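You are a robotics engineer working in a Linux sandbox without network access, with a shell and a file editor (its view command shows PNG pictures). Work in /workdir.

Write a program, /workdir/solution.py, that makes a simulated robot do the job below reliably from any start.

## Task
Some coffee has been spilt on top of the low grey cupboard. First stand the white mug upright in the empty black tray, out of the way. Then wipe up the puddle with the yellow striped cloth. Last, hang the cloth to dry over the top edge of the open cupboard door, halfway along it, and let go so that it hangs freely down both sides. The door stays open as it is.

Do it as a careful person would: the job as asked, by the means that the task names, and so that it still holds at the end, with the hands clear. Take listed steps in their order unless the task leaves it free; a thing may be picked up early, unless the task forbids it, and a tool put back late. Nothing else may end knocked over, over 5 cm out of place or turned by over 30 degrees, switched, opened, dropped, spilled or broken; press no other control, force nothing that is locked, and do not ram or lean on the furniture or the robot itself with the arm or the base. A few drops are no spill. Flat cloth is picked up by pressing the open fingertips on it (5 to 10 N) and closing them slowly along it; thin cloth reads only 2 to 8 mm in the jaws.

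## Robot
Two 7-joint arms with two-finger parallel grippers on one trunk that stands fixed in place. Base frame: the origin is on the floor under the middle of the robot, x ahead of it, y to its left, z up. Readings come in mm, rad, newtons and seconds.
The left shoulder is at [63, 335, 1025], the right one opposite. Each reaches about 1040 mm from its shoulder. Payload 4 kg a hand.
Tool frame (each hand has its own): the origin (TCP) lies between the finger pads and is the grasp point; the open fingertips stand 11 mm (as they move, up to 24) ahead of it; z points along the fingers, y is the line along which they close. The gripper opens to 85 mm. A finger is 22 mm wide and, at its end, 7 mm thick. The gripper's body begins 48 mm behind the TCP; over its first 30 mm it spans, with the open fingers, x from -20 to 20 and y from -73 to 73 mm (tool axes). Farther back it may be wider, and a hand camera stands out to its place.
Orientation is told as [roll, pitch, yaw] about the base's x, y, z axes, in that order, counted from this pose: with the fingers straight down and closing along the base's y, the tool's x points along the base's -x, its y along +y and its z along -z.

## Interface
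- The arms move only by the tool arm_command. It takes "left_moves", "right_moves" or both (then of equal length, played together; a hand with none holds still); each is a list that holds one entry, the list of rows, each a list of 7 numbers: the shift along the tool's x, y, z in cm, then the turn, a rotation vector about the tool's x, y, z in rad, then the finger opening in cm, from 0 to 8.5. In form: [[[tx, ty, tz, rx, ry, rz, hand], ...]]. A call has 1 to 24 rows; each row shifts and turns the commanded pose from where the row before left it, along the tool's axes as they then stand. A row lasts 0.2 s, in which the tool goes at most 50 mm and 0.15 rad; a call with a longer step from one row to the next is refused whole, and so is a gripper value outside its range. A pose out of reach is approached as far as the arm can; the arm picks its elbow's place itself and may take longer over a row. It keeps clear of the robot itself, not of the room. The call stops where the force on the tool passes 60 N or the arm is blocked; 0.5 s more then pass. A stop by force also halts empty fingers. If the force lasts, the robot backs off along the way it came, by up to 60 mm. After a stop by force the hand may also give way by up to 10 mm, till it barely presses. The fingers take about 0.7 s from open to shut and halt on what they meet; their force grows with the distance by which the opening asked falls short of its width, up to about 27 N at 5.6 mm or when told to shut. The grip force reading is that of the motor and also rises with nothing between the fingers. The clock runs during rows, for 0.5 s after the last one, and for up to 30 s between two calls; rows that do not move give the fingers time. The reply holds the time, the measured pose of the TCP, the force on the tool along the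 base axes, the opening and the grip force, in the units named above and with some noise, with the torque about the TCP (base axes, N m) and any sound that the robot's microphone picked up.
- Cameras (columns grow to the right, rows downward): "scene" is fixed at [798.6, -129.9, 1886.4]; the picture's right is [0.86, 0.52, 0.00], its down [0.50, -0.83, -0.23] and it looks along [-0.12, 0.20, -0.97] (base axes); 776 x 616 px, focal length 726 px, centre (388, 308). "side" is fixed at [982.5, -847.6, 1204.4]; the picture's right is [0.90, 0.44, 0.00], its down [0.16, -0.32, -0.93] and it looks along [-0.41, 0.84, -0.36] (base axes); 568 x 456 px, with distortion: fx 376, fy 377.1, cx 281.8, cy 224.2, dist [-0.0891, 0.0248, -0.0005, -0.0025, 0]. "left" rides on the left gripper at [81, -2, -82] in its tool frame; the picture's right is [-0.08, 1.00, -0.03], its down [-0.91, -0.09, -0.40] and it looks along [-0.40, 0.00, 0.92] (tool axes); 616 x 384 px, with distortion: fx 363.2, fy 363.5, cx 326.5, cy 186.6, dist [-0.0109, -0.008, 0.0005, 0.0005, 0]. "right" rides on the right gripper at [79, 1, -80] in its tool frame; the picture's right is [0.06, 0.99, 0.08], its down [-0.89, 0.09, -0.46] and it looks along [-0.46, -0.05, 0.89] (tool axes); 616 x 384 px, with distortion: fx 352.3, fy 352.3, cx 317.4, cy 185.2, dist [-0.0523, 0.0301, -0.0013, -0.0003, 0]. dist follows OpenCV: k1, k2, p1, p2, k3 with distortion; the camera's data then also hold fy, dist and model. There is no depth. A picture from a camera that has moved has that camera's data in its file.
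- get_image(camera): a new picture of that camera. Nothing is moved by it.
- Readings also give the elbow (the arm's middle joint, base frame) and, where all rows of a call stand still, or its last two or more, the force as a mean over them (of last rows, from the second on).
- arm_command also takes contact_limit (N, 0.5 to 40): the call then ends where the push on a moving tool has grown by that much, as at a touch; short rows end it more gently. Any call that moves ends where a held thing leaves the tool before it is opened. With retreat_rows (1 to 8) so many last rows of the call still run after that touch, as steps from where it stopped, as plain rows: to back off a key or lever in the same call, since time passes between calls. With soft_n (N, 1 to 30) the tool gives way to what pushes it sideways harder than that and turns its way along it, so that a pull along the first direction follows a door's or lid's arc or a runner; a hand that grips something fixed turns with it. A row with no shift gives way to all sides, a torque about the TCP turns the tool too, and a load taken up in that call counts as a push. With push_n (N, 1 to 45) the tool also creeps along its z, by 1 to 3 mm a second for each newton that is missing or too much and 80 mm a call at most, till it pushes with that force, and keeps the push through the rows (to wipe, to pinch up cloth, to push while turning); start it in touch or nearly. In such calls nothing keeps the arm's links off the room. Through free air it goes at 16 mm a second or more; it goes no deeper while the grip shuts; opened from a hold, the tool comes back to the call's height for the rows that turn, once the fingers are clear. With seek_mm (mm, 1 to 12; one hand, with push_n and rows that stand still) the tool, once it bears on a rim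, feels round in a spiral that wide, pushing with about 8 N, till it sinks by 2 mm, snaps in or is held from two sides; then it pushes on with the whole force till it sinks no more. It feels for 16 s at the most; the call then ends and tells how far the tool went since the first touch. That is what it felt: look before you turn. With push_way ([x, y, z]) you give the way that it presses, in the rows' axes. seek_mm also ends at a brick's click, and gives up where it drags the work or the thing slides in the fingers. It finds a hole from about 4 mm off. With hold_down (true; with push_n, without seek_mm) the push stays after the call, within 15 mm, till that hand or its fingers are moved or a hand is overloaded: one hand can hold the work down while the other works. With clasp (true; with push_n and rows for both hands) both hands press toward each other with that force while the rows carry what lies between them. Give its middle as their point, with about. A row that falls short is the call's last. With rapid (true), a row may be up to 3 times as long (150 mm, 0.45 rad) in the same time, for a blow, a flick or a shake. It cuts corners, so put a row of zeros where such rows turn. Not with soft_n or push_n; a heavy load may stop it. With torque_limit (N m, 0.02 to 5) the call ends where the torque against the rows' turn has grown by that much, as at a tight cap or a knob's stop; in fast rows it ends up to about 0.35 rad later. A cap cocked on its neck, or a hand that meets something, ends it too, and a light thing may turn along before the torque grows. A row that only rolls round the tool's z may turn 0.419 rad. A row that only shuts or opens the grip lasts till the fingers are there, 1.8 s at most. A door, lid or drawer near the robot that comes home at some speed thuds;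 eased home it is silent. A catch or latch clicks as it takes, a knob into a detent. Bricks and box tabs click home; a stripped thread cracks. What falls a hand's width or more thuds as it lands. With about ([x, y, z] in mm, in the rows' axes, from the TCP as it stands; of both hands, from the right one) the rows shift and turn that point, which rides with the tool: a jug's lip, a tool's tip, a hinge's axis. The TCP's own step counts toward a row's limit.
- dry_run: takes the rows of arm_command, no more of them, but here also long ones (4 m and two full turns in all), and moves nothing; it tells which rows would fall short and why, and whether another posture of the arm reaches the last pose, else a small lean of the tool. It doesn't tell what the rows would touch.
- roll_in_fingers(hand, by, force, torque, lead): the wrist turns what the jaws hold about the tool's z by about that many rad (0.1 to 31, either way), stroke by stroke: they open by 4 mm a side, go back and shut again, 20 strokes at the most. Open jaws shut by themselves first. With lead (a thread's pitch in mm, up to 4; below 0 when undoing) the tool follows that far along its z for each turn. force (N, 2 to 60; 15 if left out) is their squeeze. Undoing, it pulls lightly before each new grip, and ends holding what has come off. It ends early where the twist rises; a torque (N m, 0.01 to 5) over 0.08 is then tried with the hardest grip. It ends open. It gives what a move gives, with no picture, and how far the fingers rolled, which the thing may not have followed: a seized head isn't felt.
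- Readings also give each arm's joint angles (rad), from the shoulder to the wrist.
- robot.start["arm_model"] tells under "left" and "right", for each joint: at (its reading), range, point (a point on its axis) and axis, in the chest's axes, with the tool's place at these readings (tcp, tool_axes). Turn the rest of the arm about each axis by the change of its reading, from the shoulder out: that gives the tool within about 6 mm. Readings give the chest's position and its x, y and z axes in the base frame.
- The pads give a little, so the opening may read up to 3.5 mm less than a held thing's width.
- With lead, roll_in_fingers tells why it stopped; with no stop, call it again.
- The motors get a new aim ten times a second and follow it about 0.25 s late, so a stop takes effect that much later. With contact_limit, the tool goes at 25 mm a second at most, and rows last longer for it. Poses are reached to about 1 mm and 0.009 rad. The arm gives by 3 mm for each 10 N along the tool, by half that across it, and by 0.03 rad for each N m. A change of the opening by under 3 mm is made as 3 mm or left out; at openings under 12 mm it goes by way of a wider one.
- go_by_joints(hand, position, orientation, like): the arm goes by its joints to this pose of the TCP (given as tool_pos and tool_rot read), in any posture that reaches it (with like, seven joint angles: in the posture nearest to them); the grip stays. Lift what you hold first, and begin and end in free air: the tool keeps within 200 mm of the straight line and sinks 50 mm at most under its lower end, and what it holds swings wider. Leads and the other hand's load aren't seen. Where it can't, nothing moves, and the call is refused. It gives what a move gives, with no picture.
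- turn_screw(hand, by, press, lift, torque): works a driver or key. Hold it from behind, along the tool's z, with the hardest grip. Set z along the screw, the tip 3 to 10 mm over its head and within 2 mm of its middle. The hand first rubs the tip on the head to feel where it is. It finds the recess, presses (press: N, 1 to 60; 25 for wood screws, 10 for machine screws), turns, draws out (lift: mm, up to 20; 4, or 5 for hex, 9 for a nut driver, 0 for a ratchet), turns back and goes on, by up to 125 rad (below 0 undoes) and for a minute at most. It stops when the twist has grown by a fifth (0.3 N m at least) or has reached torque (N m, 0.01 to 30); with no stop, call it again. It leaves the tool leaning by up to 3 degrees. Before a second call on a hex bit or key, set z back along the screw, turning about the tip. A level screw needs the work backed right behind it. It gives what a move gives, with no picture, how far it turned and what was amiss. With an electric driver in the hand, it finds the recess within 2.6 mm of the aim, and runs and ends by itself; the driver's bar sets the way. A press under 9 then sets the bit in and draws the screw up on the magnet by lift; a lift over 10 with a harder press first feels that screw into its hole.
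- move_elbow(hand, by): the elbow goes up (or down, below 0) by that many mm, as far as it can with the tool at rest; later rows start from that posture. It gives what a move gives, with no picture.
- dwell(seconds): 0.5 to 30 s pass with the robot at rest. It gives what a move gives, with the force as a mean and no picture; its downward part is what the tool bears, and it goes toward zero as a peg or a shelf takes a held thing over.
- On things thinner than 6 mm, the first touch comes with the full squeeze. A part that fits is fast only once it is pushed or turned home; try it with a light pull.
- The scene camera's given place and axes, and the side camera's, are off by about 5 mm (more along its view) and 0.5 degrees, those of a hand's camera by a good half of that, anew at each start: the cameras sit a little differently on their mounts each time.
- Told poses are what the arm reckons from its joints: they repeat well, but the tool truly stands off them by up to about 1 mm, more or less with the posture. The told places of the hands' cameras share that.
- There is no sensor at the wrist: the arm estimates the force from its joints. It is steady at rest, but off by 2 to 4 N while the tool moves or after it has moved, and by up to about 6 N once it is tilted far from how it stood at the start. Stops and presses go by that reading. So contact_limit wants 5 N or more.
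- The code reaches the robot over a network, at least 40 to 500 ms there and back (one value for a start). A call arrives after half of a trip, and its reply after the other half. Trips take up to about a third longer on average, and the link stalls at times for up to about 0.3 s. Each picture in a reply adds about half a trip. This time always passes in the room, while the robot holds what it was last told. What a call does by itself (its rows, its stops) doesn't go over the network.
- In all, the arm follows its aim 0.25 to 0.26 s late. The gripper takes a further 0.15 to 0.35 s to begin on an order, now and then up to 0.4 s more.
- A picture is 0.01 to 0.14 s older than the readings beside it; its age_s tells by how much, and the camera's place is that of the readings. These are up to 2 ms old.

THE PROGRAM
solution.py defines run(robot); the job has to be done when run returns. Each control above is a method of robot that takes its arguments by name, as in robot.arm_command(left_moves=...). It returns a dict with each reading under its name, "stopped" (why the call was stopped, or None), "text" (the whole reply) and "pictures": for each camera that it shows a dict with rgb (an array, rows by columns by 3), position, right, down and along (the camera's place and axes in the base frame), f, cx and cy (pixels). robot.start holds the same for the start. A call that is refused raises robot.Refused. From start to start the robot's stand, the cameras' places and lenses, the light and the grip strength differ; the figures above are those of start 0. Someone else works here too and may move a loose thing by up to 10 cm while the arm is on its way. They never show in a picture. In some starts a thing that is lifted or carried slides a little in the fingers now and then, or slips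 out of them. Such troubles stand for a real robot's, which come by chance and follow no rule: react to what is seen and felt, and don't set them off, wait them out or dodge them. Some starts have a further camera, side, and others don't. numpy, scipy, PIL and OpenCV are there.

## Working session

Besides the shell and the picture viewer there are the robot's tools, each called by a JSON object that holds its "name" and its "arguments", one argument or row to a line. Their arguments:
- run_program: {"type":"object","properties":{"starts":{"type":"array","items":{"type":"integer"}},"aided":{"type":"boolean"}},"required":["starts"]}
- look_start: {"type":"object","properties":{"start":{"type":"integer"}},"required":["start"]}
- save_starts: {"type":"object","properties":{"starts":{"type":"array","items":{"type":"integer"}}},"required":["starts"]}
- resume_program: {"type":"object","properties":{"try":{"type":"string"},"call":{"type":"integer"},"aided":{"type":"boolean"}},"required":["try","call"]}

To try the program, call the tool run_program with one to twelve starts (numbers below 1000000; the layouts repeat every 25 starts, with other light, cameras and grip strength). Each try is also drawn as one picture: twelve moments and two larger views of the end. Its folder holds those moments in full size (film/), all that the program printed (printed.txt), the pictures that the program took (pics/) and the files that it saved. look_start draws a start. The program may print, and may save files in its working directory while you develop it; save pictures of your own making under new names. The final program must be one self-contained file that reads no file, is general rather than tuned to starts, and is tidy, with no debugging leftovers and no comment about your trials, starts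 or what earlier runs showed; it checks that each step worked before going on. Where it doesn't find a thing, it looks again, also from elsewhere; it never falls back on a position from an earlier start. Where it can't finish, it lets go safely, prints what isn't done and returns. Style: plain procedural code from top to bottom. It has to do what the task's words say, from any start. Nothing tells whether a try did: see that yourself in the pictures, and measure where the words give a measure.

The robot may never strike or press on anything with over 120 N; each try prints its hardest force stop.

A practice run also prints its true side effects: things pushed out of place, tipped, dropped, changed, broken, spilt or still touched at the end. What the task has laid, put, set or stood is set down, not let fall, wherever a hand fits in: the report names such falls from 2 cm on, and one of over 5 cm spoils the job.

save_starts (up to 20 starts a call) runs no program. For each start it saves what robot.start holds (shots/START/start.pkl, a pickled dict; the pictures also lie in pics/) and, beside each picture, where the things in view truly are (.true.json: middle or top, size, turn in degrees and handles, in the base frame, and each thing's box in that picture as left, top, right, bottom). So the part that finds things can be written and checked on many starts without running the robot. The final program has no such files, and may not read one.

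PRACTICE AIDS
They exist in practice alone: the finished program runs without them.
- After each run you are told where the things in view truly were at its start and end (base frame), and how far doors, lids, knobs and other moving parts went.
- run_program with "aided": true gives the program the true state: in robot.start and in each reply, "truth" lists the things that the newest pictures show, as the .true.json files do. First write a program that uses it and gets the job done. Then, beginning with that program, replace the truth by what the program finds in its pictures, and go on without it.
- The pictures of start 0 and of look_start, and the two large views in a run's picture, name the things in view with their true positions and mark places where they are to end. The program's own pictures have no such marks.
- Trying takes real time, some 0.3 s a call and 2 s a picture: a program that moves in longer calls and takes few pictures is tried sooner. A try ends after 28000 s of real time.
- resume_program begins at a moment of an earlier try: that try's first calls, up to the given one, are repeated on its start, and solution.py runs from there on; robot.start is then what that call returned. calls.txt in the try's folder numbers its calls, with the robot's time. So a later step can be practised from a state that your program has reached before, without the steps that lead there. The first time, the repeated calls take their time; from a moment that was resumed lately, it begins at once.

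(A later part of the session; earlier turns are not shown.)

View /workdir/runs/045_start17/film.png

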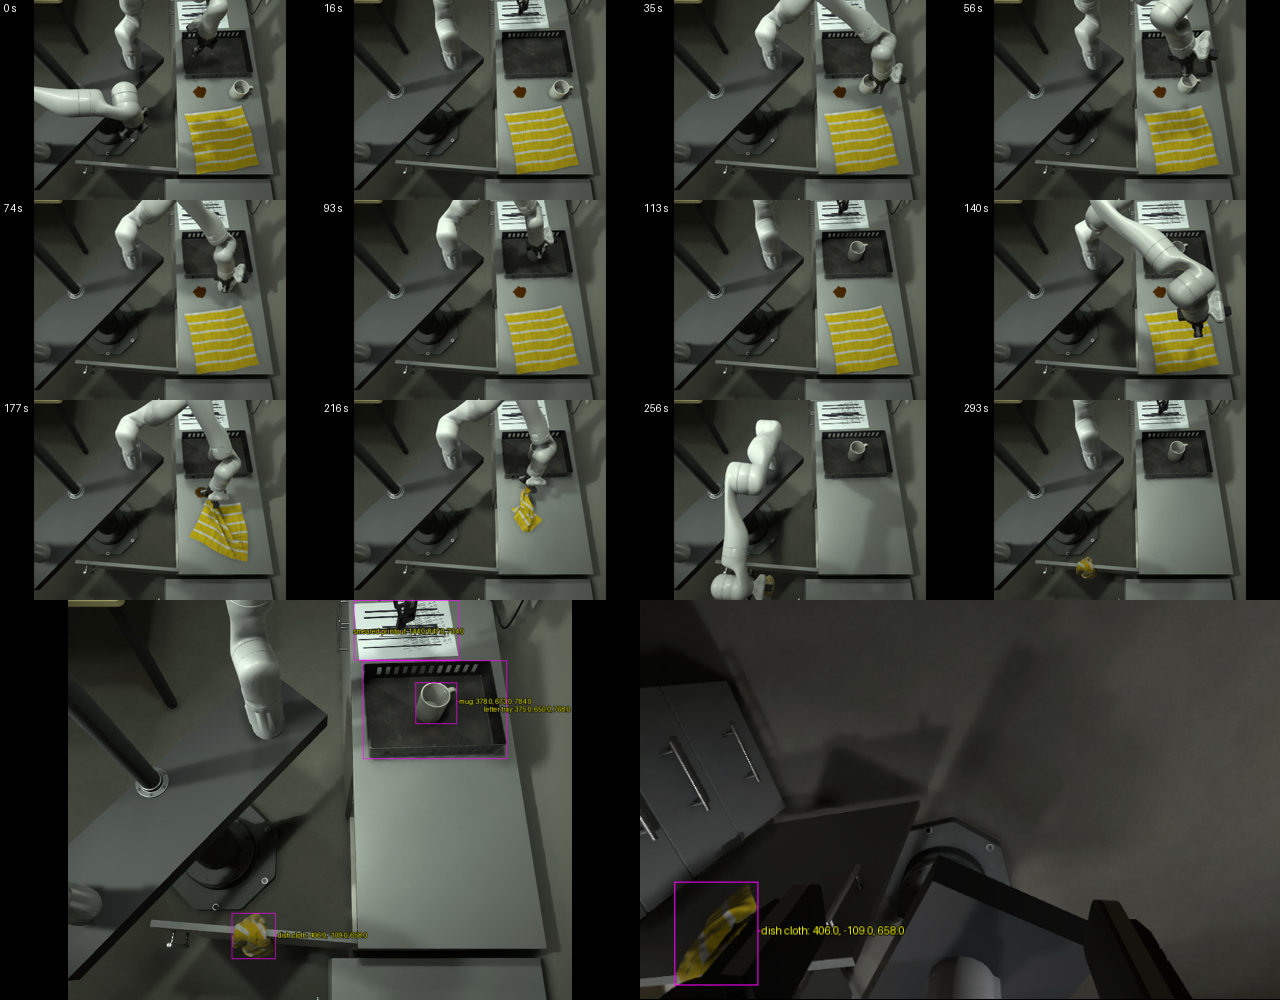

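{"name": "run_program", "arguments": {
  "starts": [129,130,137,164,145,147,140,142,144,160,182,156]
}}

```text
start 129: the program ran to its end; ended at 314 s after 109 calls; force stops 0; side effects: none; picture: runs/046_start129/film.png
truly, at the start (base frame, mm): mug middle [850.0, -59.0, 775.0], turned 8.0 degrees; tray top [748.0, 170.0, 729.0], turned -90.0 degrees; dish cloth middle [736.0, -291.0, 725.0], its own corners [[559.0, -157.0, 726.0], [601.0, -457.0, 726.0], [903.0, -420.0, 726.0], [861.0, -121.0, 726.0]], 100% lying open; letter tray middle [748.0, 170.0, 755.0], turned -90.0 degrees
truly, at the end (base frame, mm): mug middle [767.0, 181.0, 778.0], turned 3.0 degrees; dish cloth middle [281.0, -498.0, 649.0], its own corners [[250.0, -566.0, 538.0], [297.0, -482.0, 658.0], [203.0, -492.0, 530.0], [257.0, -473.0, 644.0]], 13% lying open
truly, parts that move: right low cupboard door turns from 0 (shut) to 108 (open) degrees: 107.2 at the start, 107.2 to 107.2 on the way, 107.2 at the end; top drawer unit drawer slides from 0 (shut) to 455 (open) mm: 0 at the start, 0 to 0 on the way, 0 at the end
All three steps are done.

start 130: the program ran to its end; ended at 197 s after 92 calls; force stops 0; side effects: dish cloth was laid on the spill, not wiped over it; picture: runs/046_start130/film.png
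truly, at the start (base frame, mm): mug middle [933.0, 9.0, 777.0], turned 0.0 degrees; tray top [819.0, 231.0, 737.0], turned -88.0 degrees; dish cloth middle [822.0, -230.0, 733.0], its own corners [[641.0, -102.0, 733.0], [693.0, -400.0, 734.0], [993.0, -354.0, 733.0], [942.0, -56.0, 733.0]], 100% lying open; letter tray middle [819.0, 231.0, 766.0], turned -88.0 degrees
truly, at the end (base frame, mm): mug middle [825.0, 242.0, 781.0], turned 14.0 degrees; tray top [819.0, 231.0, 737.0], turned -88.0 degrees; dish cloth middle [823.0, -230.0, 733.0], its own corners [[643.0, -101.0, 733.0], [693.0, -399.0, 734.0], [993.0, -354.0, 733.0], [942.0, -56.0, 733.0]], 100% lying open; copier power button middle [611.0, 795.0, 1026.0], slid to -0.0 (shut 0.0, open 2.0)
truly, parts that move: copier power button slides from 0 (shut) to 2 (open) mm: -0 at the start, -0 to -0 on the way, -0 at the end
Not done: wipe up the puddle; hang the cloth over the door

start 137: the program ran to its end; ended at 292 s after 101 calls; force stops 0; side effects: none; picture: runs/046_start137/film.png
truly, at the start (base frame, mm): mug middle [852.0, -125.0, 783.0], turned 0.0 degrees; tray top [767.0, 92.0, 737.0], turned -93.0 degrees; dish cloth middle [724.0, -367.0, 733.0], its own corners [[557.0, -221.0, 733.0], [579.0, -523.0, 734.0], [882.0, -507.0, 733.0], [860.0, -206.0, 733.0]], 100% lying open; letter tray middle [767.0, 92.0, 766.0], turned -93.0 degrees
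truly, at the end (base frame, mm): mug middle [781.0, 111.0, 787.0], turned 14.0 degrees; tray top [767.0, 92.0, 737.0], turned -93.0 degrees; dish cloth middle [258.0, -496.0, 655.0], its own corners [[209.0, -555.0, 544.0], [254.0, -450.0, 656.0], [247.0, -458.0, 532.0], [245.0, -480.0, 645.0]], 10% lying open; copier power button middle [615.0, 674.0, 1026.0], slid to -0.0 (shut 0.0, open 2.0)
truly, parts that move: copier power button slides from 0 (shut) to 2 (open) mm: -0 at the start, -0 to -0 on the way, -0 at the end; right low cupboard door turns from 0 (shut) to 108 (open) degrees: 96.6 at the start, 96.6 to 96.6 on the way, 96.6 at the end; top drawer unit drawer slides from 0 (shut) to 455 (open) mm: 0 at the start, 0 to 0 on the way, 0 at the end
All three steps are done.

start 164: the program ran to its end; ended at 232 s after 84 calls; force stops 0; side effects: none; picture: runs/046_start164/film.png
truly, at the start (base frame, mm): mug middle [790.0, -105.0, 783.0], turned 9.0 degrees; tray top [694.0, 104.0, 740.0], turned -89.0 degrees; dish cloth middle [685.0, -357.0, 737.0], its own corners [[507.0, -223.0, 737.0], [551.0, -523.0, 738.0], [852.0, -485.0, 737.0], [809.0, -186.0, 737.0]], 100% lying open; letter tray middle [694.0, 104.0, 767.0], turned -89.0 degrees; smeared printout middle [656.0, 405.0, 737.0], its own corners [[505.0, 506.0, 737.0], [511.0, 296.0, 737.0], [808.0, 305.0, 737.0], [802.0, 515.0, 737.0]], 100% lying open
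truly, at the end (base frame, mm): mug middle [705.0, 116.0, 786.0], turned 24.0 degrees; tray top [694.0, 104.0, 740.0], turned -89.0 degrees; dish cloth middle [247.0, -488.0, 656.0], its own corners [[207.0, -518.0, 532.0], [198.0, -448.0, 647.0], [227.0, -454.0, 529.0], [203.0, -454.0, 633.0]], 9% lying open
truly, parts that move: right low cupboard door turns from 0 (shut) to 108 (open) degrees: 90 at the start, 90 to 90 on the way, 90 at the end; top drawer unit drawer slides from 0 (shut) to 455 (open) mm: 0 at the start, 0 to 0 on the way, 0 at the end
All three steps are done.

start 145: the program ran to its end; ended at 279 s after 88 calls; force stops 0; side effects: none; picture: runs/046_start145/film.png
truly, at the start (base frame, mm): mug middle [1018.0, 167.0, 768.0], turned 5.0 degrees; tray top [917.0, 382.0, 725.0], turned -86.0 degrees; dish cloth middle [933.0, -78.0, 722.0], its own corners [[748.0, 45.0, 722.0], [808.0, -252.0, 722.0], [1107.0, -197.0, 722.0], [1047.0, 99.0, 722.0]], 100% lying open
truly, at the end (base frame, mm): mug middle [892.0, 397.0, 772.0], turned 26.0 degrees; tray top [917.0, 382.0, 725.0], turned -86.0 degrees; dish cloth middle [481.0, -313.0, 644.0], its own corners [[432.0, -290.0, 500.0], [478.0, -362.0, 669.0], [497.0, -329.0, 531.0], [431.0, -359.0, 641.0]], 10% lying open
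truly, parts that move: right low cupboard door turns from 0 (shut) to 108 (open) degrees: 105 at the start, 105 to 105 on the way, 105 at the end
All three steps are done.

start 147: the program ran to its end; ended at 268 s after 86 calls; force stops 0; side effects: none; picture: runs/046_start147/film.png
truly, at the start (base frame, mm): mug middle [527.0, 648.0, 769.0], turned 61.0 degrees; tray top [283.0, 697.0, 728.0], turned -38.0 degrees; dish cloth middle [635.0, 400.0, 725.0], its own corners [[420.0, 346.0, 725.0], [680.0, 191.0, 725.0], [840.0, 450.0, 725.0], [580.0, 604.0, 725.0]], 100% lying open; letter tray middle [283.0, 697.0, 755.0], turned -38.0 degrees
truly, at the end (base frame, mm): mug middle [275.0, 710.0, 772.0], turned 89.0 degrees; tray top [283.0, 697.0, 728.0], turned -38.0 degrees; dish cloth middle [476.0, -69.0, 646.0], its own corners [[424.0, -104.0, 540.0], [502.0, -62.0, 621.0], [556.0, -34.0, 522.0], [487.0, -89.0, 621.0]], 14% lying open; letter tray middle [283.0, 697.0, 755.0], turned -38.0 degrees; smeared printout middle [24.0, 856.0, 724.0], its own corners [[-149.0, 801.0, 725.0], [18.0, 674.0, 725.0], [198.0, 911.0, 724.0], [30.0, 1038.0, 724.0]], 100% lying open
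truly, parts that move: right low cupboard door turns from 0 (shut) to 108 (open) degrees: 96.1 at the start, 96.1 to 96.1 on the way, 96.1 at the end
All three steps are done.

start 140: the program ran to its end; ended at 276 s after 99 calls; force stops 0; side effects: none; picture: runs/046_start140/film.png
truly, at the start (base frame, mm): mug middle [629.0, 582.0, 781.0], turned 27.0 degrees; tray top [407.0, 676.0, 736.0], turned -50.0 degrees; dish cloth middle [695.0, 316.0, 733.0], its own corners [[473.0, 305.0, 734.0], [698.0, 102.0, 734.0], [906.0, 324.0, 734.0], [681.0, 527.0, 734.0]], 100% lying open; letter tray middle [407.0, 676.0, 763.0], turned -50.0 degrees; smeared printout middle [186.0, 883.0, 733.0], its own corners [[5.0, 863.0, 733.0], [144.0, 706.0, 733.0], [366.0, 903.0, 733.0], [227.0, 1060.0, 733.0]], 100% lying open
truly, at the end (base frame, mm): mug middle [411.0, 687.0, 785.0], turned 49.0 degrees; tray top [407.0, 676.0, 736.0], turned -50.0 degrees; dish cloth middle [464.0, -130.0, 656.0], its own corners [[422.0, -148.0, 533.0], [469.0, -149.0, 655.0], [453.0, -201.0, 538.0], [463.0, -177.0, 638.0]], 10% lying open; letter tray middle [407.0, 676.0, 763.0], turned -50.0 degrees; smeared printout middle [186.0, 883.0, 733.0], its own corners [[5.0, 863.0, 733.0], [144.0, 706.0, 733.0], [366.0, 903.0, 733.0], [227.0, 1060.0, 733.0]], 100% lying open
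truly, parts that move: right low cupboard door turns from 0 (shut) to 108 (open) degrees: 101.4 at the start, 101.4 to 101.4 on the way, 101.4 at the end
All three steps are done.

start 142: the program ran to its end; ended at 244 s after 86 calls; force stops 0; side effects: none; picture: runs/046_start142/film.png
truly, at the start (base frame, mm): mug middle [607.0, 564.0, 780.0], turned 47.0 degrees; tray top [375.0, 650.0, 738.0], turned -47.0 degrees; dish cloth middle [679.0, 303.0, 735.0], its own corners [[457.0, 282.0, 735.0], [691.0, 90.0, 735.0], [889.0, 321.0, 735.0], [655.0, 513.0, 735.0]], 100% lying open; letter tray middle [375.0, 650.0, 768.0], turned -47.0 degrees
truly, at the end (base frame, mm): mug middle [372.0, 673.0, 784.0], turned 75.0 degrees; tray top [375.0, 650.0, 738.0], turned -47.0 degrees; dish cloth middle [422.0, -99.0, 657.0], its own corners [[362.0, -108.0, 530.0], [445.0, -125.0, 648.0], [380.0, -173.0, 538.0], [440.0, -130.0, 635.0]], 13% lying open; letter tray middle [375.0, 650.0, 768.0], turned -47.0 degrees; smeared printout middle [144.0, 847.0, 734.0], its own corners [[-35.0, 819.0, 735.0], [110.0, 668.0, 735.0], [324.0, 875.0, 734.0], [178.0, 1026.0, 735.0]], 100% lying open
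truly, parts that move: right low cupboard door turns from 0 (shut) to 108 (open) degrees: 85.6 at the start, 85.6 to 85.6 on the way, 85.6 at the end
All three steps are done.

start 144: the program ran to its end; ended at 238 s after 87 calls; force stops 0; side effects: none; picture: runs/046_start144/film.png
truly, at the start (base frame, mm): mug middle [482.0, 643.0, 778.0], turned 43.0 degrees; tray top [249.0, 701.0, 737.0], turned -36.0 degrees; dish cloth middle [612.0, 416.0, 734.0], its own corners [[398.0, 355.0, 734.0], [664.0, 209.0, 735.0], [815.0, 473.0, 734.0], [549.0, 618.0, 734.0]], 100% lying open; letter tray middle [249.0, 701.0, 764.0], turned -36.0 degrees
truly, at the end (base frame, mm): mug middle [249.0, 714.0, 781.0], turned 70.0 degrees; tray top [249.0, 701.0, 737.0], turned -36.0 degrees; dish cloth middle [500.0, -77.0, 657.0], its own corners [[465.0, -108.0, 528.0], [516.0, -93.0, 645.0], [509.0, -80.0, 522.0], [517.0, -92.0, 640.0]], 9% lying open; letter tray middle [249.0, 701.0, 764.0], turned -36.0 degrees; smeared printout middle [-15.0, 851.0, 734.0], its own corners [[-186.0, 791.0, 734.0], [-14.0, 669.0, 734.0], [157.0, 912.0, 734.0], [-15.0, 1033.0, 734.0]], 100% lying open
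truly, parts that move: right low cupboard door turns from 0 (shut) to 108 (open) degrees: 104.2 at the start, 104.2 to 104.2 on the way, 104.2 at the end
All three steps are done.

start 160: the program ran to its end; ended at 246 s after 86 calls; force stops 0; side effects: none; picture: runs/046_start160/film.png
truly, at the start (base frame, mm): mug middle [554.0, 613.0, 775.0], turned 34.0 degrees; tray top [307.0, 680.0, 734.0], turned -38.0 degrees; dish cloth middle [662.0, 385.0, 730.0], its own corners [[447.0, 330.0, 730.0], [708.0, 177.0, 731.0], [867.0, 436.0, 730.0], [605.0, 589.0, 730.0]], 100% lying open; letter tray middle [307.0, 680.0, 762.0], turned -38.0 degrees; smeared printout middle [48.0, 838.0, 730.0], its own corners [[-125.0, 782.0, 730.0], [43.0, 656.0, 730.0], [221.0, 893.0, 730.0], [53.0, 1019.0, 730.0]], 100% lying open; copier plug middle [255.0, 1086.0, 900.0], turned -40.0 degrees; copier cord middle [179.0, 1094.0, 761.0]
truly, at the end (base frame, mm): mug middle [311.0, 700.0, 779.0], turned 59.0 degrees; tray top [307.0, 680.0, 734.0], turned -38.0 degrees; dish cloth middle [468.0, -43.0, 653.0], its own corners [[432.0, -53.0, 536.0], [480.0, -66.0, 634.0], [457.0, -90.0, 526.0], [484.0, -63.0, 629.0]], 14% lying open; letter tray middle [307.0, 680.0, 762.0], turned -38.0 degrees; smeared printout middle [48.0, 838.0, 730.0], its own corners [[-125.0, 782.0, 730.0], [43.0, 656.0, 730.0], [221.0, 893.0, 730.0], [53.0, 1019.0, 730.0]], 100% lying open
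truly, parts that move: right low cupboard door turns from 0 (shut) to 108 (open) degrees: 83.5 at the start, 83.5 to 83.5 on the way, 83.5 at the end
All three steps are done.

start 182: the program ran to its end; ended at 241 s after 87 calls; force stops 0; side effects: none; picture: runs/046_start182/film.png
truly, at the start (base frame, mm): mug middle [521.0, 676.0, 788.0], turned 58.0 degrees; tray top [273.0, 749.0, 744.0], turned -42.0 degrees; dish cloth middle [603.0, 427.0, 740.0], its own corners [[385.0, 389.0, 741.0], [633.0, 216.0, 741.0], [812.0, 462.0, 741.0], [563.0, 635.0, 741.0]], 100% lying open; letter tray middle [273.0, 749.0, 774.0], turned -42.0 degrees; smeared printout middle [27.0, 927.0, 740.0], its own corners [[-150.0, 885.0, 740.0], [8.0, 746.0, 740.0], [204.0, 969.0, 740.0], [47.0, 1107.0, 740.0]], 100% lying open; copier plug middle [253.0, 1157.0, 910.0], turned -44.0 degrees
truly, at the end (base frame, mm): mug middle [262.0, 771.0, 792.0], turned 91.0 degrees; dish cloth middle [381.0, -22.0, 660.0], its own corners [[345.0, 9.0, 540.0], [377.0, -37.0, 631.0], [435.0, -12.0, 524.0], [380.0, -35.0, 629.0]], 12% lying open; letter tray middle [273.0, 749.0, 774.0], turned -42.0 degrees; smeared printout middle [27.0, 927.0, 740.0], its own corners [[-150.0, 885.0, 740.0], [8.0, 746.0, 740.0], [204.0, 969.0, 740.0], [47.0, 1107.0, 740.0]], 100% lying open
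truly, parts that move: right low cupboard door turns from 0 (shut) to 108 (open) degrees: 90 at the start, 90 to 90 on the way, 90 at the end
All three steps are done.

start 156: the program ran to its end; ended at 246 s after 98 calls; force stops 0; side effects: none; picture: runs/046_start156/film.png
truly, at the start (base frame, mm): mug middle [576.0, 558.0, 790.0], turned 43.0 degrees; tray top [346.0, 647.0, 742.0], turned -43.0 degrees; dish cloth middle [671.0, 320.0, 739.0], its own corners [[451.0, 285.0, 739.0], [697.0, 108.0, 739.0], [879.0, 352.0, 739.0], [634.0, 528.0, 739.0]], 100% lying open; letter tray middle [346.0, 647.0, 771.0], turned -43.0 degrees
truly, at the end (base frame, mm): mug middle [346.0, 669.0, 794.0], turned 76.0 degrees; dish cloth middle [425.0, -102.0, 658.0], its own corners [[393.0, -105.0, 545.0], [391.0, -139.0, 639.0], [470.0, -79.0, 525.0], [450.0, -87.0, 618.0]], 11% lying open; letter tray middle [346.0, 647.0, 771.0], turned -43.0 degrees; smeared printout middle [103.0, 829.0, 739.0], its own corners [[-75.0, 790.0, 739.0], [80.0, 648.0, 739.0], [280.0, 868.0, 738.0], [125.0, 1009.0, 739.0]], 100% lying open; copier plug middle [332.0, 1056.0, 908.0], turned -45.0 degrees
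truly, parts that move: right low cupboard door turns from 0 (shut) to 108 (open) degrees: 84.1 at the start, 84.1 to 84.1 on the way, 84.1 at the end
All three steps are done.
```

```bash
cd /workdir; ls runs/046_start130/pics/*.png | sed 's/.*\///' | tr '\n' ' '; sed -n 44,62p runs/046_start130/calls.txt | tr '\n' ';'; python3 - <<'E'
import glob
from mont import mont
fs=sorted(glob.glob('runs/046_start130/pics/*.png'))
mont([fs[-12],fs[-11],fs[-2],fs[-1]],'tmp/m.png',2,616)
E
```

```text
000_left.png 000_right.png 000_scene.png 000_side.png 005_scene.png 007_left.png 010_left.png 014_left.png 016_left.png 023_left.png 039_left.png 042_left.png 045_scene.png 048_right.png 050_right.png 055_right.png 061_right.png 066_right.png 072_right.png 077_right.png 083_right.png 088_right.png 094_right.png 099_right.png 105_right.png 110_right.png 116_right.png 44 107.8 s arm_command;45 107.9 s get_image;46 110.0 s arm_command;47 111.5 s arm_command;48 114.3 s go_by_joints;49 114.3 s get_image;50 116.2 s arm_command;51 119.0 s go_by_joints;52 121.3 s arm_command;53 124.3 s arm_command;54 124.3 s get_image;55 126.4 s arm_command;56 128.0 s arm_command;57 130.7 s go_by_joints;58 130.8 s get_image;59 133.1 s arm_command;60 135.8 s go_by_joints;61 137.9 s arm_command;62 140.7 s arm_command;
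```

View /workdir/tmp/m.png

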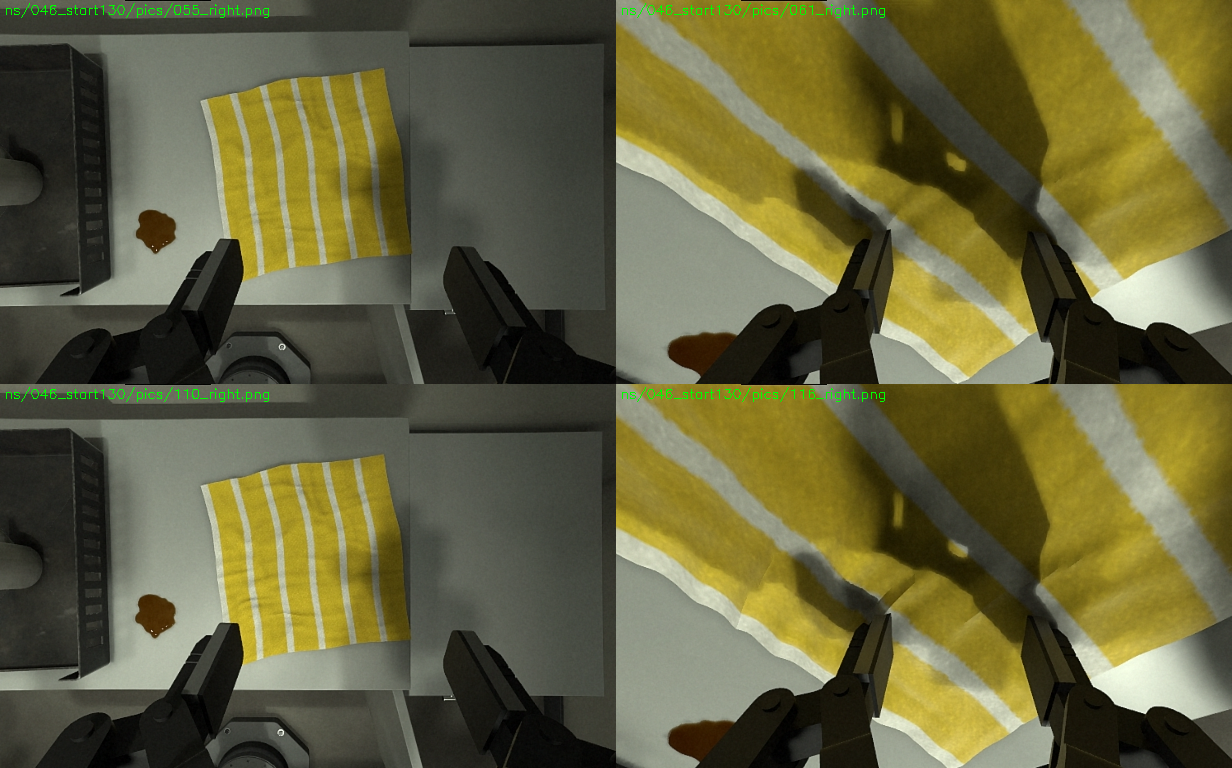

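```bash
cd /workdir && for s in 129 137 140 156; do echo $s $(ls runs/046_start$s/pics/*.png | sed 's/.*\///; s/_\(.\).*/\1/' | tail -n +5 | tr '\n' ' '); done; echo 20 $(ls runs/045_start20/pics/*.png | sed 's/.*\///; s/_\(.\).*/\1/' | tail -n +5); cat > tmp/cm.py <<'E'
import sys; sys.path.insert(0,'/workdir')
from dev import *
d='runs/046_start130/pics/'
a=loadp(d+'055_right.png'); b=loadp(d+'061_right.png',None,56.)
cl=find_cloth(a,np.array([822,-230,733.])); spot,_=cloth_corner(cl,np.array([620,0,733.]))
pts=grid(spot,way(0),120,120,3.); y,seen=sample(b,'yellow',pts); y=ndimage.binary_opening((y>.5)&seen)
fb=KDTree(cl['points']).query(pts)[0]; bad=y&(fb>15); sa=sample(a,'yellow',pts)[1]
print(spot,bad.sum(),'of them hidden before',(bad&~sa).sum(),pts[bad].mean(0),pts[bad].std(0))
E
python3 tmp/cm.py; python3 - <<'E'
import glob
from mont import mont
fs=[]
for s in (129,137,140,156): fs+=sorted(glob.glob(f'runs/046_start{s}/film/*.png'))[1:7]
mont(fs,'tmp/m.png',6,300,[f[14:17]+' '+f.split('_')[-1] for f in fs])
E
```

```text
129 005s 008l 010l 014l 017l 023l 039l 042l 046l 049l 055l 072l 074l 077s 079r 082r 086r 092r 105r 114r 123r 131l 138r 139l
137 005s 008r 010r 014r 016r 026r 028r 034l 036l 042l 060r 063r 066s 068r 071r 075r 081r 094r 103r 111r 120l 127r 128l
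140 005s 007l 010l 014l 016l 023l 025l 029l 031l 038l 054l 057l 060s 063r 065r 070l 077l 090l 099l 108l 116r 123l 124r
156 005s 007l 010l 014l 016l 023l 025l 029l 031l 038l 054l 057l 060s 063r 065r 070l 077l 090l 099l 107l 116r 123l 124r
20 005s 007l 010l 014l 016l 023l 039l 041l 044s 047r 049r 055l 061l 075l 076s 078l 087l 088s 090l 099l 100s 102l 109r 116l 117r
[ 691.81889764 -144.91338583  733.        ] 1 of them hidden before 1 [ 658.81889764 -102.91338583  733.        ] [0. 0. 0.]
```

View /workdir/tmp/m.png

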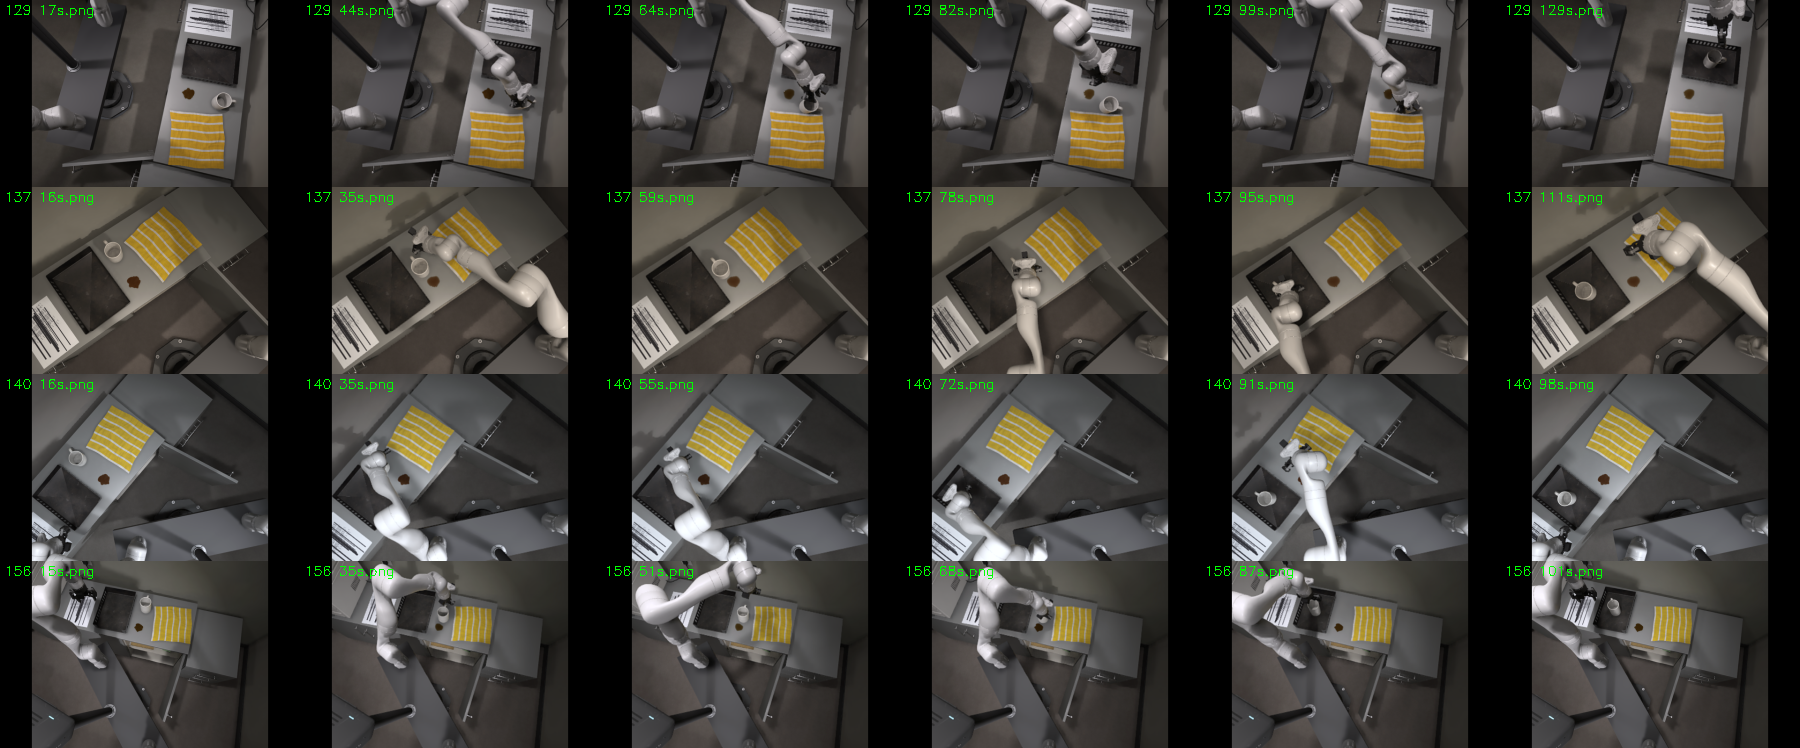

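```bash
cd /workdir && cat > tmp/cm.py <<'E'
import sys; sys.path.insert(0,'/workdir')
from dev import *
d='runs/046_start130/pics/'
print('z est',top_height(loadp(d+'007_left.png'),loadp(d+'010_left.png'),np.array([822,-230,748.25])))
a=loadp(d+'055_right.png'); b=loadp(d+'061_right.png',None,56.)
for z in (729,731,733,734.25,735.25,737,739):
    cl=find_cloth(a,np.array([822,-230,z])); spot,_=cloth_corner(cl,np.array([620,0,z]))
    pts=grid(spot,way(0),120,120,3.); y,seen=sample(b,'yellow',pts); y=ndimage.binary_opening((y>.5)&seen)
    fb=KDTree(cl['points']).query(pts)[0]; bad=y&(fb>15); sa=sample(a,'yellow',pts)[1]
    cloth_moved(b,cl,spot); print(z,len(cl['points']),spot.round(),LAST[1:],'hidden before',(bad&~sa).sum())
ims=[]
for p in (a,b):
    im=show(p); im[p['yellow']]=(0,0,255); im[(p['hidden']>0)&~p['yellow']]=(255,0,0); im[(p['hidden']>0)&p['yellow']]=(255,0,255); ims.append(im)
mont(ims,'tmp/m.png',2,500)
E
python3 tmp/cm.py; sed -n 16,36p runs/046_start129/calls.txt | tr '\n' ';'; python3 - <<'E'
from ed import *
B.rep('''    log("cloth moved?", np.sum(yellow & (from_before > 15)), np.sum((from_before < 3) & (from_now > 15)))''','''    log("cloth moved?", np.sum(yellow & (from_before > 15)), np.sum((from_before < 3) & (from_now > 15)), near, points[yellow & (from_before > 15)][::12, :2][:6])''')
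E
./build.sh
```

```text
z est 734.25
729 10208 [ 693. -144.  729.] [np.int64(21), np.int64(1)] hidden before 21
731 10114 [ 695. -147.  731.] [np.int64(16), np.int64(0)] hidden before 16
733 10038 [ 692. -145.  733.] [np.int64(1), np.int64(0)] hidden before 1
734.25 9984 [ 696. -147.  734.] [np.int64(2), np.int64(0)] hidden before 2
735.25 9934 [ 695. -147.  735.] [np.int64(0), np.int64(0)] hidden before 0
737 9855 [ 695. -148.  737.] [np.int64(0), np.int64(0)] hidden before 0
739 9793 [ 696. -147.  739.] [np.int64(0), np.int64(0)] hidden before 0
16 47.3 s arm_command;17 47.7 s get_image;18 50.5 s arm_command;19 52.9 s arm_command;20 54.3 s arm_command;21 55.8 s arm_command;22 58.1 s arm_command;23 59.9 s arm_command;24 60.7 s arm_command;25 64.0 s arm_command;26 67.2 s arm_command;27 69.7 s arm_command;28 72.7 s go_by_joints;29 73.0 s get_image;30 75.6 s go_by_joints;31 76.0 s get_image;32 82.3 s arm_command;33 84.9 s go_by_joints;34 85.3 s get_image;35 87.4 s arm_command;36 87.8 s get_image;
```

View /workdir/tmp/m.png

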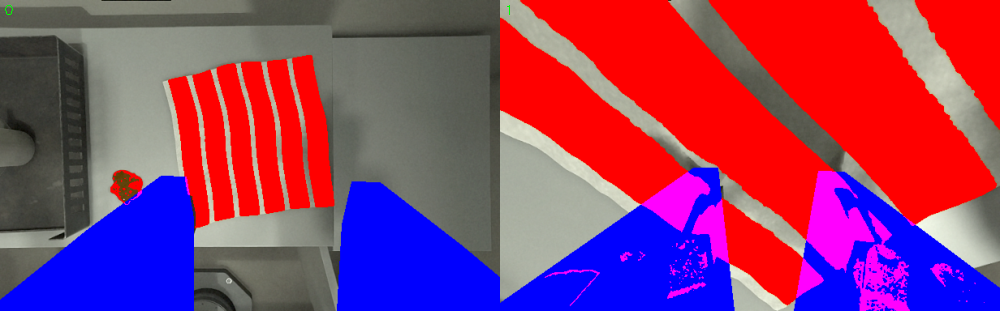

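{"name": "run_program", "arguments": {
  "starts": [130,129],
  "aided": true
}}

```text
start 130: the program ran to its end; ended at 198 s after 92 calls; force stops 0; side effects: dish cloth was laid on the spill, not wiped over it; picture: runs/047_start130/film.png
truly, at the start (base frame, mm): mug middle [933.0, 9.0, 777.0], turned 0.0 degrees; tray top [819.0, 231.0, 737.0], turned -88.0 degrees; dish cloth middle [822.0, -230.0, 733.0], its own corners [[641.0, -102.0, 733.0], [693.0, -400.0, 734.0], [993.0, -354.0, 733.0], [942.0, -56.0, 733.0]], 100% lying open; letter tray middle [819.0, 231.0, 766.0], turned -88.0 degrees
truly, at the end (base frame, mm): mug middle [823.0, 242.0, 781.0], turned 19.0 degrees; tray top [819.0, 231.0, 737.0], turned -88.0 degrees; dish cloth middle [823.0, -229.0, 733.0], its own corners [[644.0, -100.0, 733.0], [692.0, -398.0, 734.0], [993.0, -354.0, 733.0], [943.0, -56.0, 733.0]], 100% lying open; copier power button middle [611.0, 795.0, 1026.0], slid to -0.0 (shut 0.0, open 2.0)
truly, parts that move: copier power button slides from 0 (shut) to 2 (open) mm: -0 at the start, -0 to -0 on the way, -0 at the end
Not done: wipe up the puddle; hang the cloth over the door

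start 129: the program ran to its end; ended at 247 s after 80 calls; force stops 0; side effects: none; picture: runs/047_start129/film.png
truly, at the start (base frame, mm): mug middle [850.0, -59.0, 775.0], turned 8.0 degrees; tray top [748.0, 170.0, 729.0], turned -90.0 degrees; dish cloth middle [736.0, -291.0, 725.0], its own corners [[559.0, -157.0, 726.0], [601.0, -457.0, 726.0], [903.0, -420.0, 726.0], [861.0, -121.0, 726.0]], 100% lying open; letter tray middle [748.0, 170.0, 755.0], turned -90.0 degrees
truly, at the end (base frame, mm): mug middle [744.0, 185.0, 778.0], turned 20.0 degrees; dish cloth middle [282.0, -503.0, 650.0], its own corners [[240.0, -542.0, 528.0], [226.0, -488.0, 647.0], [311.0, -483.0, 523.0], [235.0, -491.0, 643.0]], 18% lying open
truly, parts that move: right low cupboard door turns from 0 (shut) to 108 (open) degrees: 107.2 at the start, 107.2 to 107.2 on the way, 107.2 at the end; top drawer unit drawer slides from 0 (shut) to 455 (open) mm: 0 at the start, 0 to 0 on the way, 0 at the end
All three steps are done.
```

```bash
cd /workdir && grep moved runs/047_start130/log.txt | head -3; head -12 runs/047_start129/log.txt; python3 - <<'E'
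import glob,cv2
from mont import mont
fs=[f'runs/046_start129/pics/{n}_left.png' for n in ('010','023','042')]+[sorted(glob.glob('runs/046_start129/film/*.png'))[3]]
mont(fs,'tmp/m.png',2,600)
E
sed -n 10,16p runs/046_start129/calls.txt | tr '\n' ';'; echo; sed -n 16,28p runs/047_start129/calls.txt | tr '\n' ';'
```

```text
108 cloth moved? 132 0 [724 -162 735] [[652 -141] [655 -132] [652 -126] [661 -123] [649 -120] [685 -120]]
126 cloth moved? 161 0 [727 -164 735] [[655 -143] [652 -137] [664 -134] [673 -131] [646 -125] [643 -122]]
142 cloth moved? 151 0 [728 -162 735] [[659 -141] [665 -135] [656 -129] [665 -126] [671 -123] [671 -120]]
26 tray [760 180 759] mug [[831 -56.7 821] 39.5]
36 hover [1.31 -1.88 0.12]
38 hover [1.79 -0.88 -0.38]
44 rim felt 1.91 823 lean 0.68
53 mug grip 8.9 [-0.59 0.11 -0.51]
59 lifted 40 93.2
66 carried False 7.6
70 set down 10.4
84 tray [765 180 759] mug [[729 183 824] 39.9]
105 door True {middle=[272 -506 699] along=[-0.96 -0.27 0.00] length=520}
105 cloth hand [0.46 0.00]
126 cloth moved? 0 0 [607 -199 724] []
10 36.1 s get_image;11 38.3 s arm_command;12 38.7 s get_image;13 40.5 s arm_command;14 43.9 s arm_command;15 45.2 s arm_command;16 47.3 s arm_command;
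16 47.0 s arm_command;17 47.4 s get_image;18 50.2 s arm_command;19 52.8 s arm_command;20 54.1 s arm_command;21 55.9 s arm_command;22 57.4 s arm_command;23 59.3 s arm_command;24 62.7 s arm_command;25 65.9 s arm_command;26 69.9 s arm_command;27 72.2 s arm_command;28 75.3 s arm_command;
```

View /workdir/tmp/m.png

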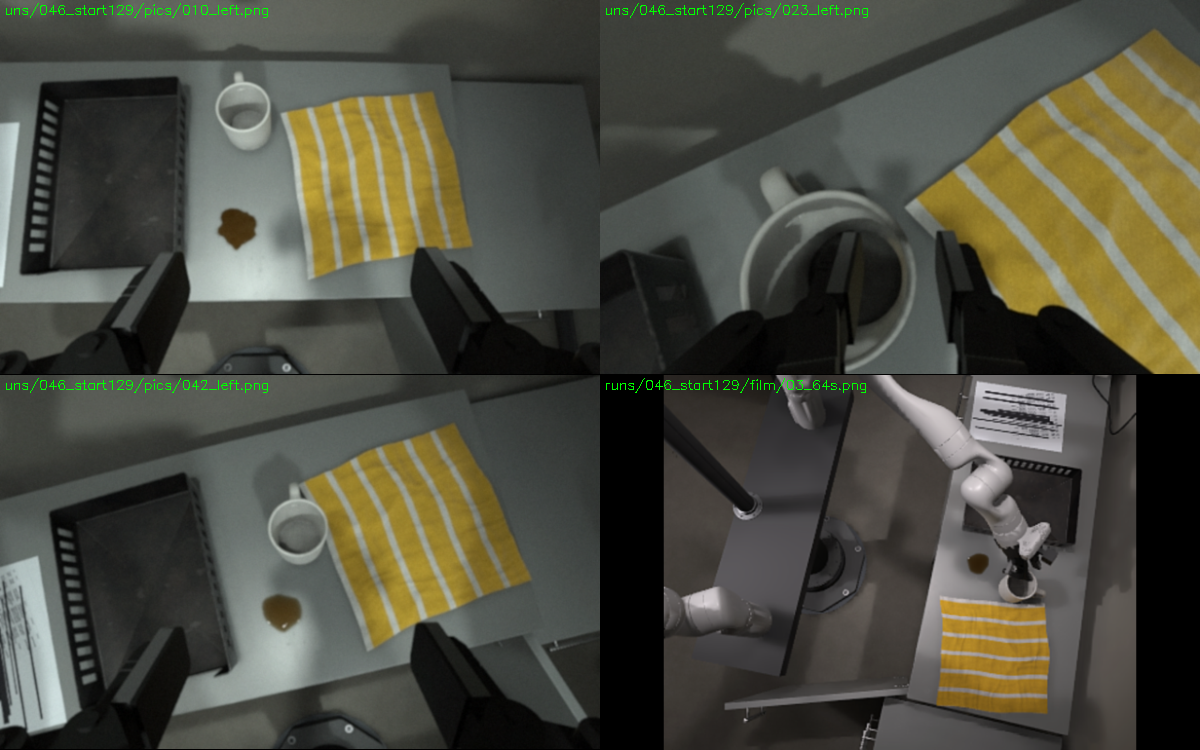

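```bash
cd /workdir && python3 - <<'E'
from ed import *
B.rep('''    """The cloth as it shows on the level of near: its points and their middle."""''','''    """The cloth as it shows on the level of near: its points, their middle and the picture itself."""''')
B.rep('return dict(points=points[blob], middle=points[blob].mean(0))','return dict(points=points[blob], middle=points[blob].mean(0), pic=pic)')
B.rep('''    from_before = KDTree(cloth["points"]).query(points)[0]
''','''    from_before = KDTree(cloth["points"]).query(points)[0]
    was_bare = (from_before > 15) & sample(cloth["pic"], "yellow", points)[1]
''')
B.span('    log("cloth moved?"','\n\ndef top_height','''    log("cloth moved?", np.sum(yellow & was_bare), np.sum((from_before < 3) & (from_now > 15)))
    return np.sum(yellow & was_bare) + np.sum((from_before < 3) & (from_now > 15)) > 25
''')
C.rep('''    pic, = look(robot, hand, [(middle + 480 * UP, middle - 40 * inward)], [bearing(inward)])
''','''    # Aimed like this, the corner beside the puddle shows between the fingers.
    aim = middle + 0.35 * (top["puddle"]["middle"] - middle) - 45 * inward
    pic, = look(robot, hand, [(aim + 40 * inward + 510 * UP, aim)], [bearing(inward)])
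''')
C.rep('def pinch_cloth(robot, hand, top, cloth):','def pinch_cloth(robot, hand, top, cloth, settled):')
C.rep('''    if cloth["flat"] and cloth_moved(''','''    if cloth["flat"] and not settled and cloth_moved(''')
C.span('''    for _ in range(6):
        if holding(hand):
            break
        cloth = sight''','def wipe(robot','''    before = None
    for _ in range(6):
        if holding(hand):
            break
        cloth = sight_cloth(robot, hand, top)
        if cloth is None:
            continue
        settled = before is not None and apart(cloth["middle"], before) < 10
        before = cloth["middle"]
        if pinch_cloth(robot, hand, top, cloth, settled) and not cloth["flat"] and readings[hand + "_grip_width"] > 4:
            lay_cloth_down(robot, hand, top)
    return holding(hand)


''')
E
./build.sh
```

```text
(no output)
```

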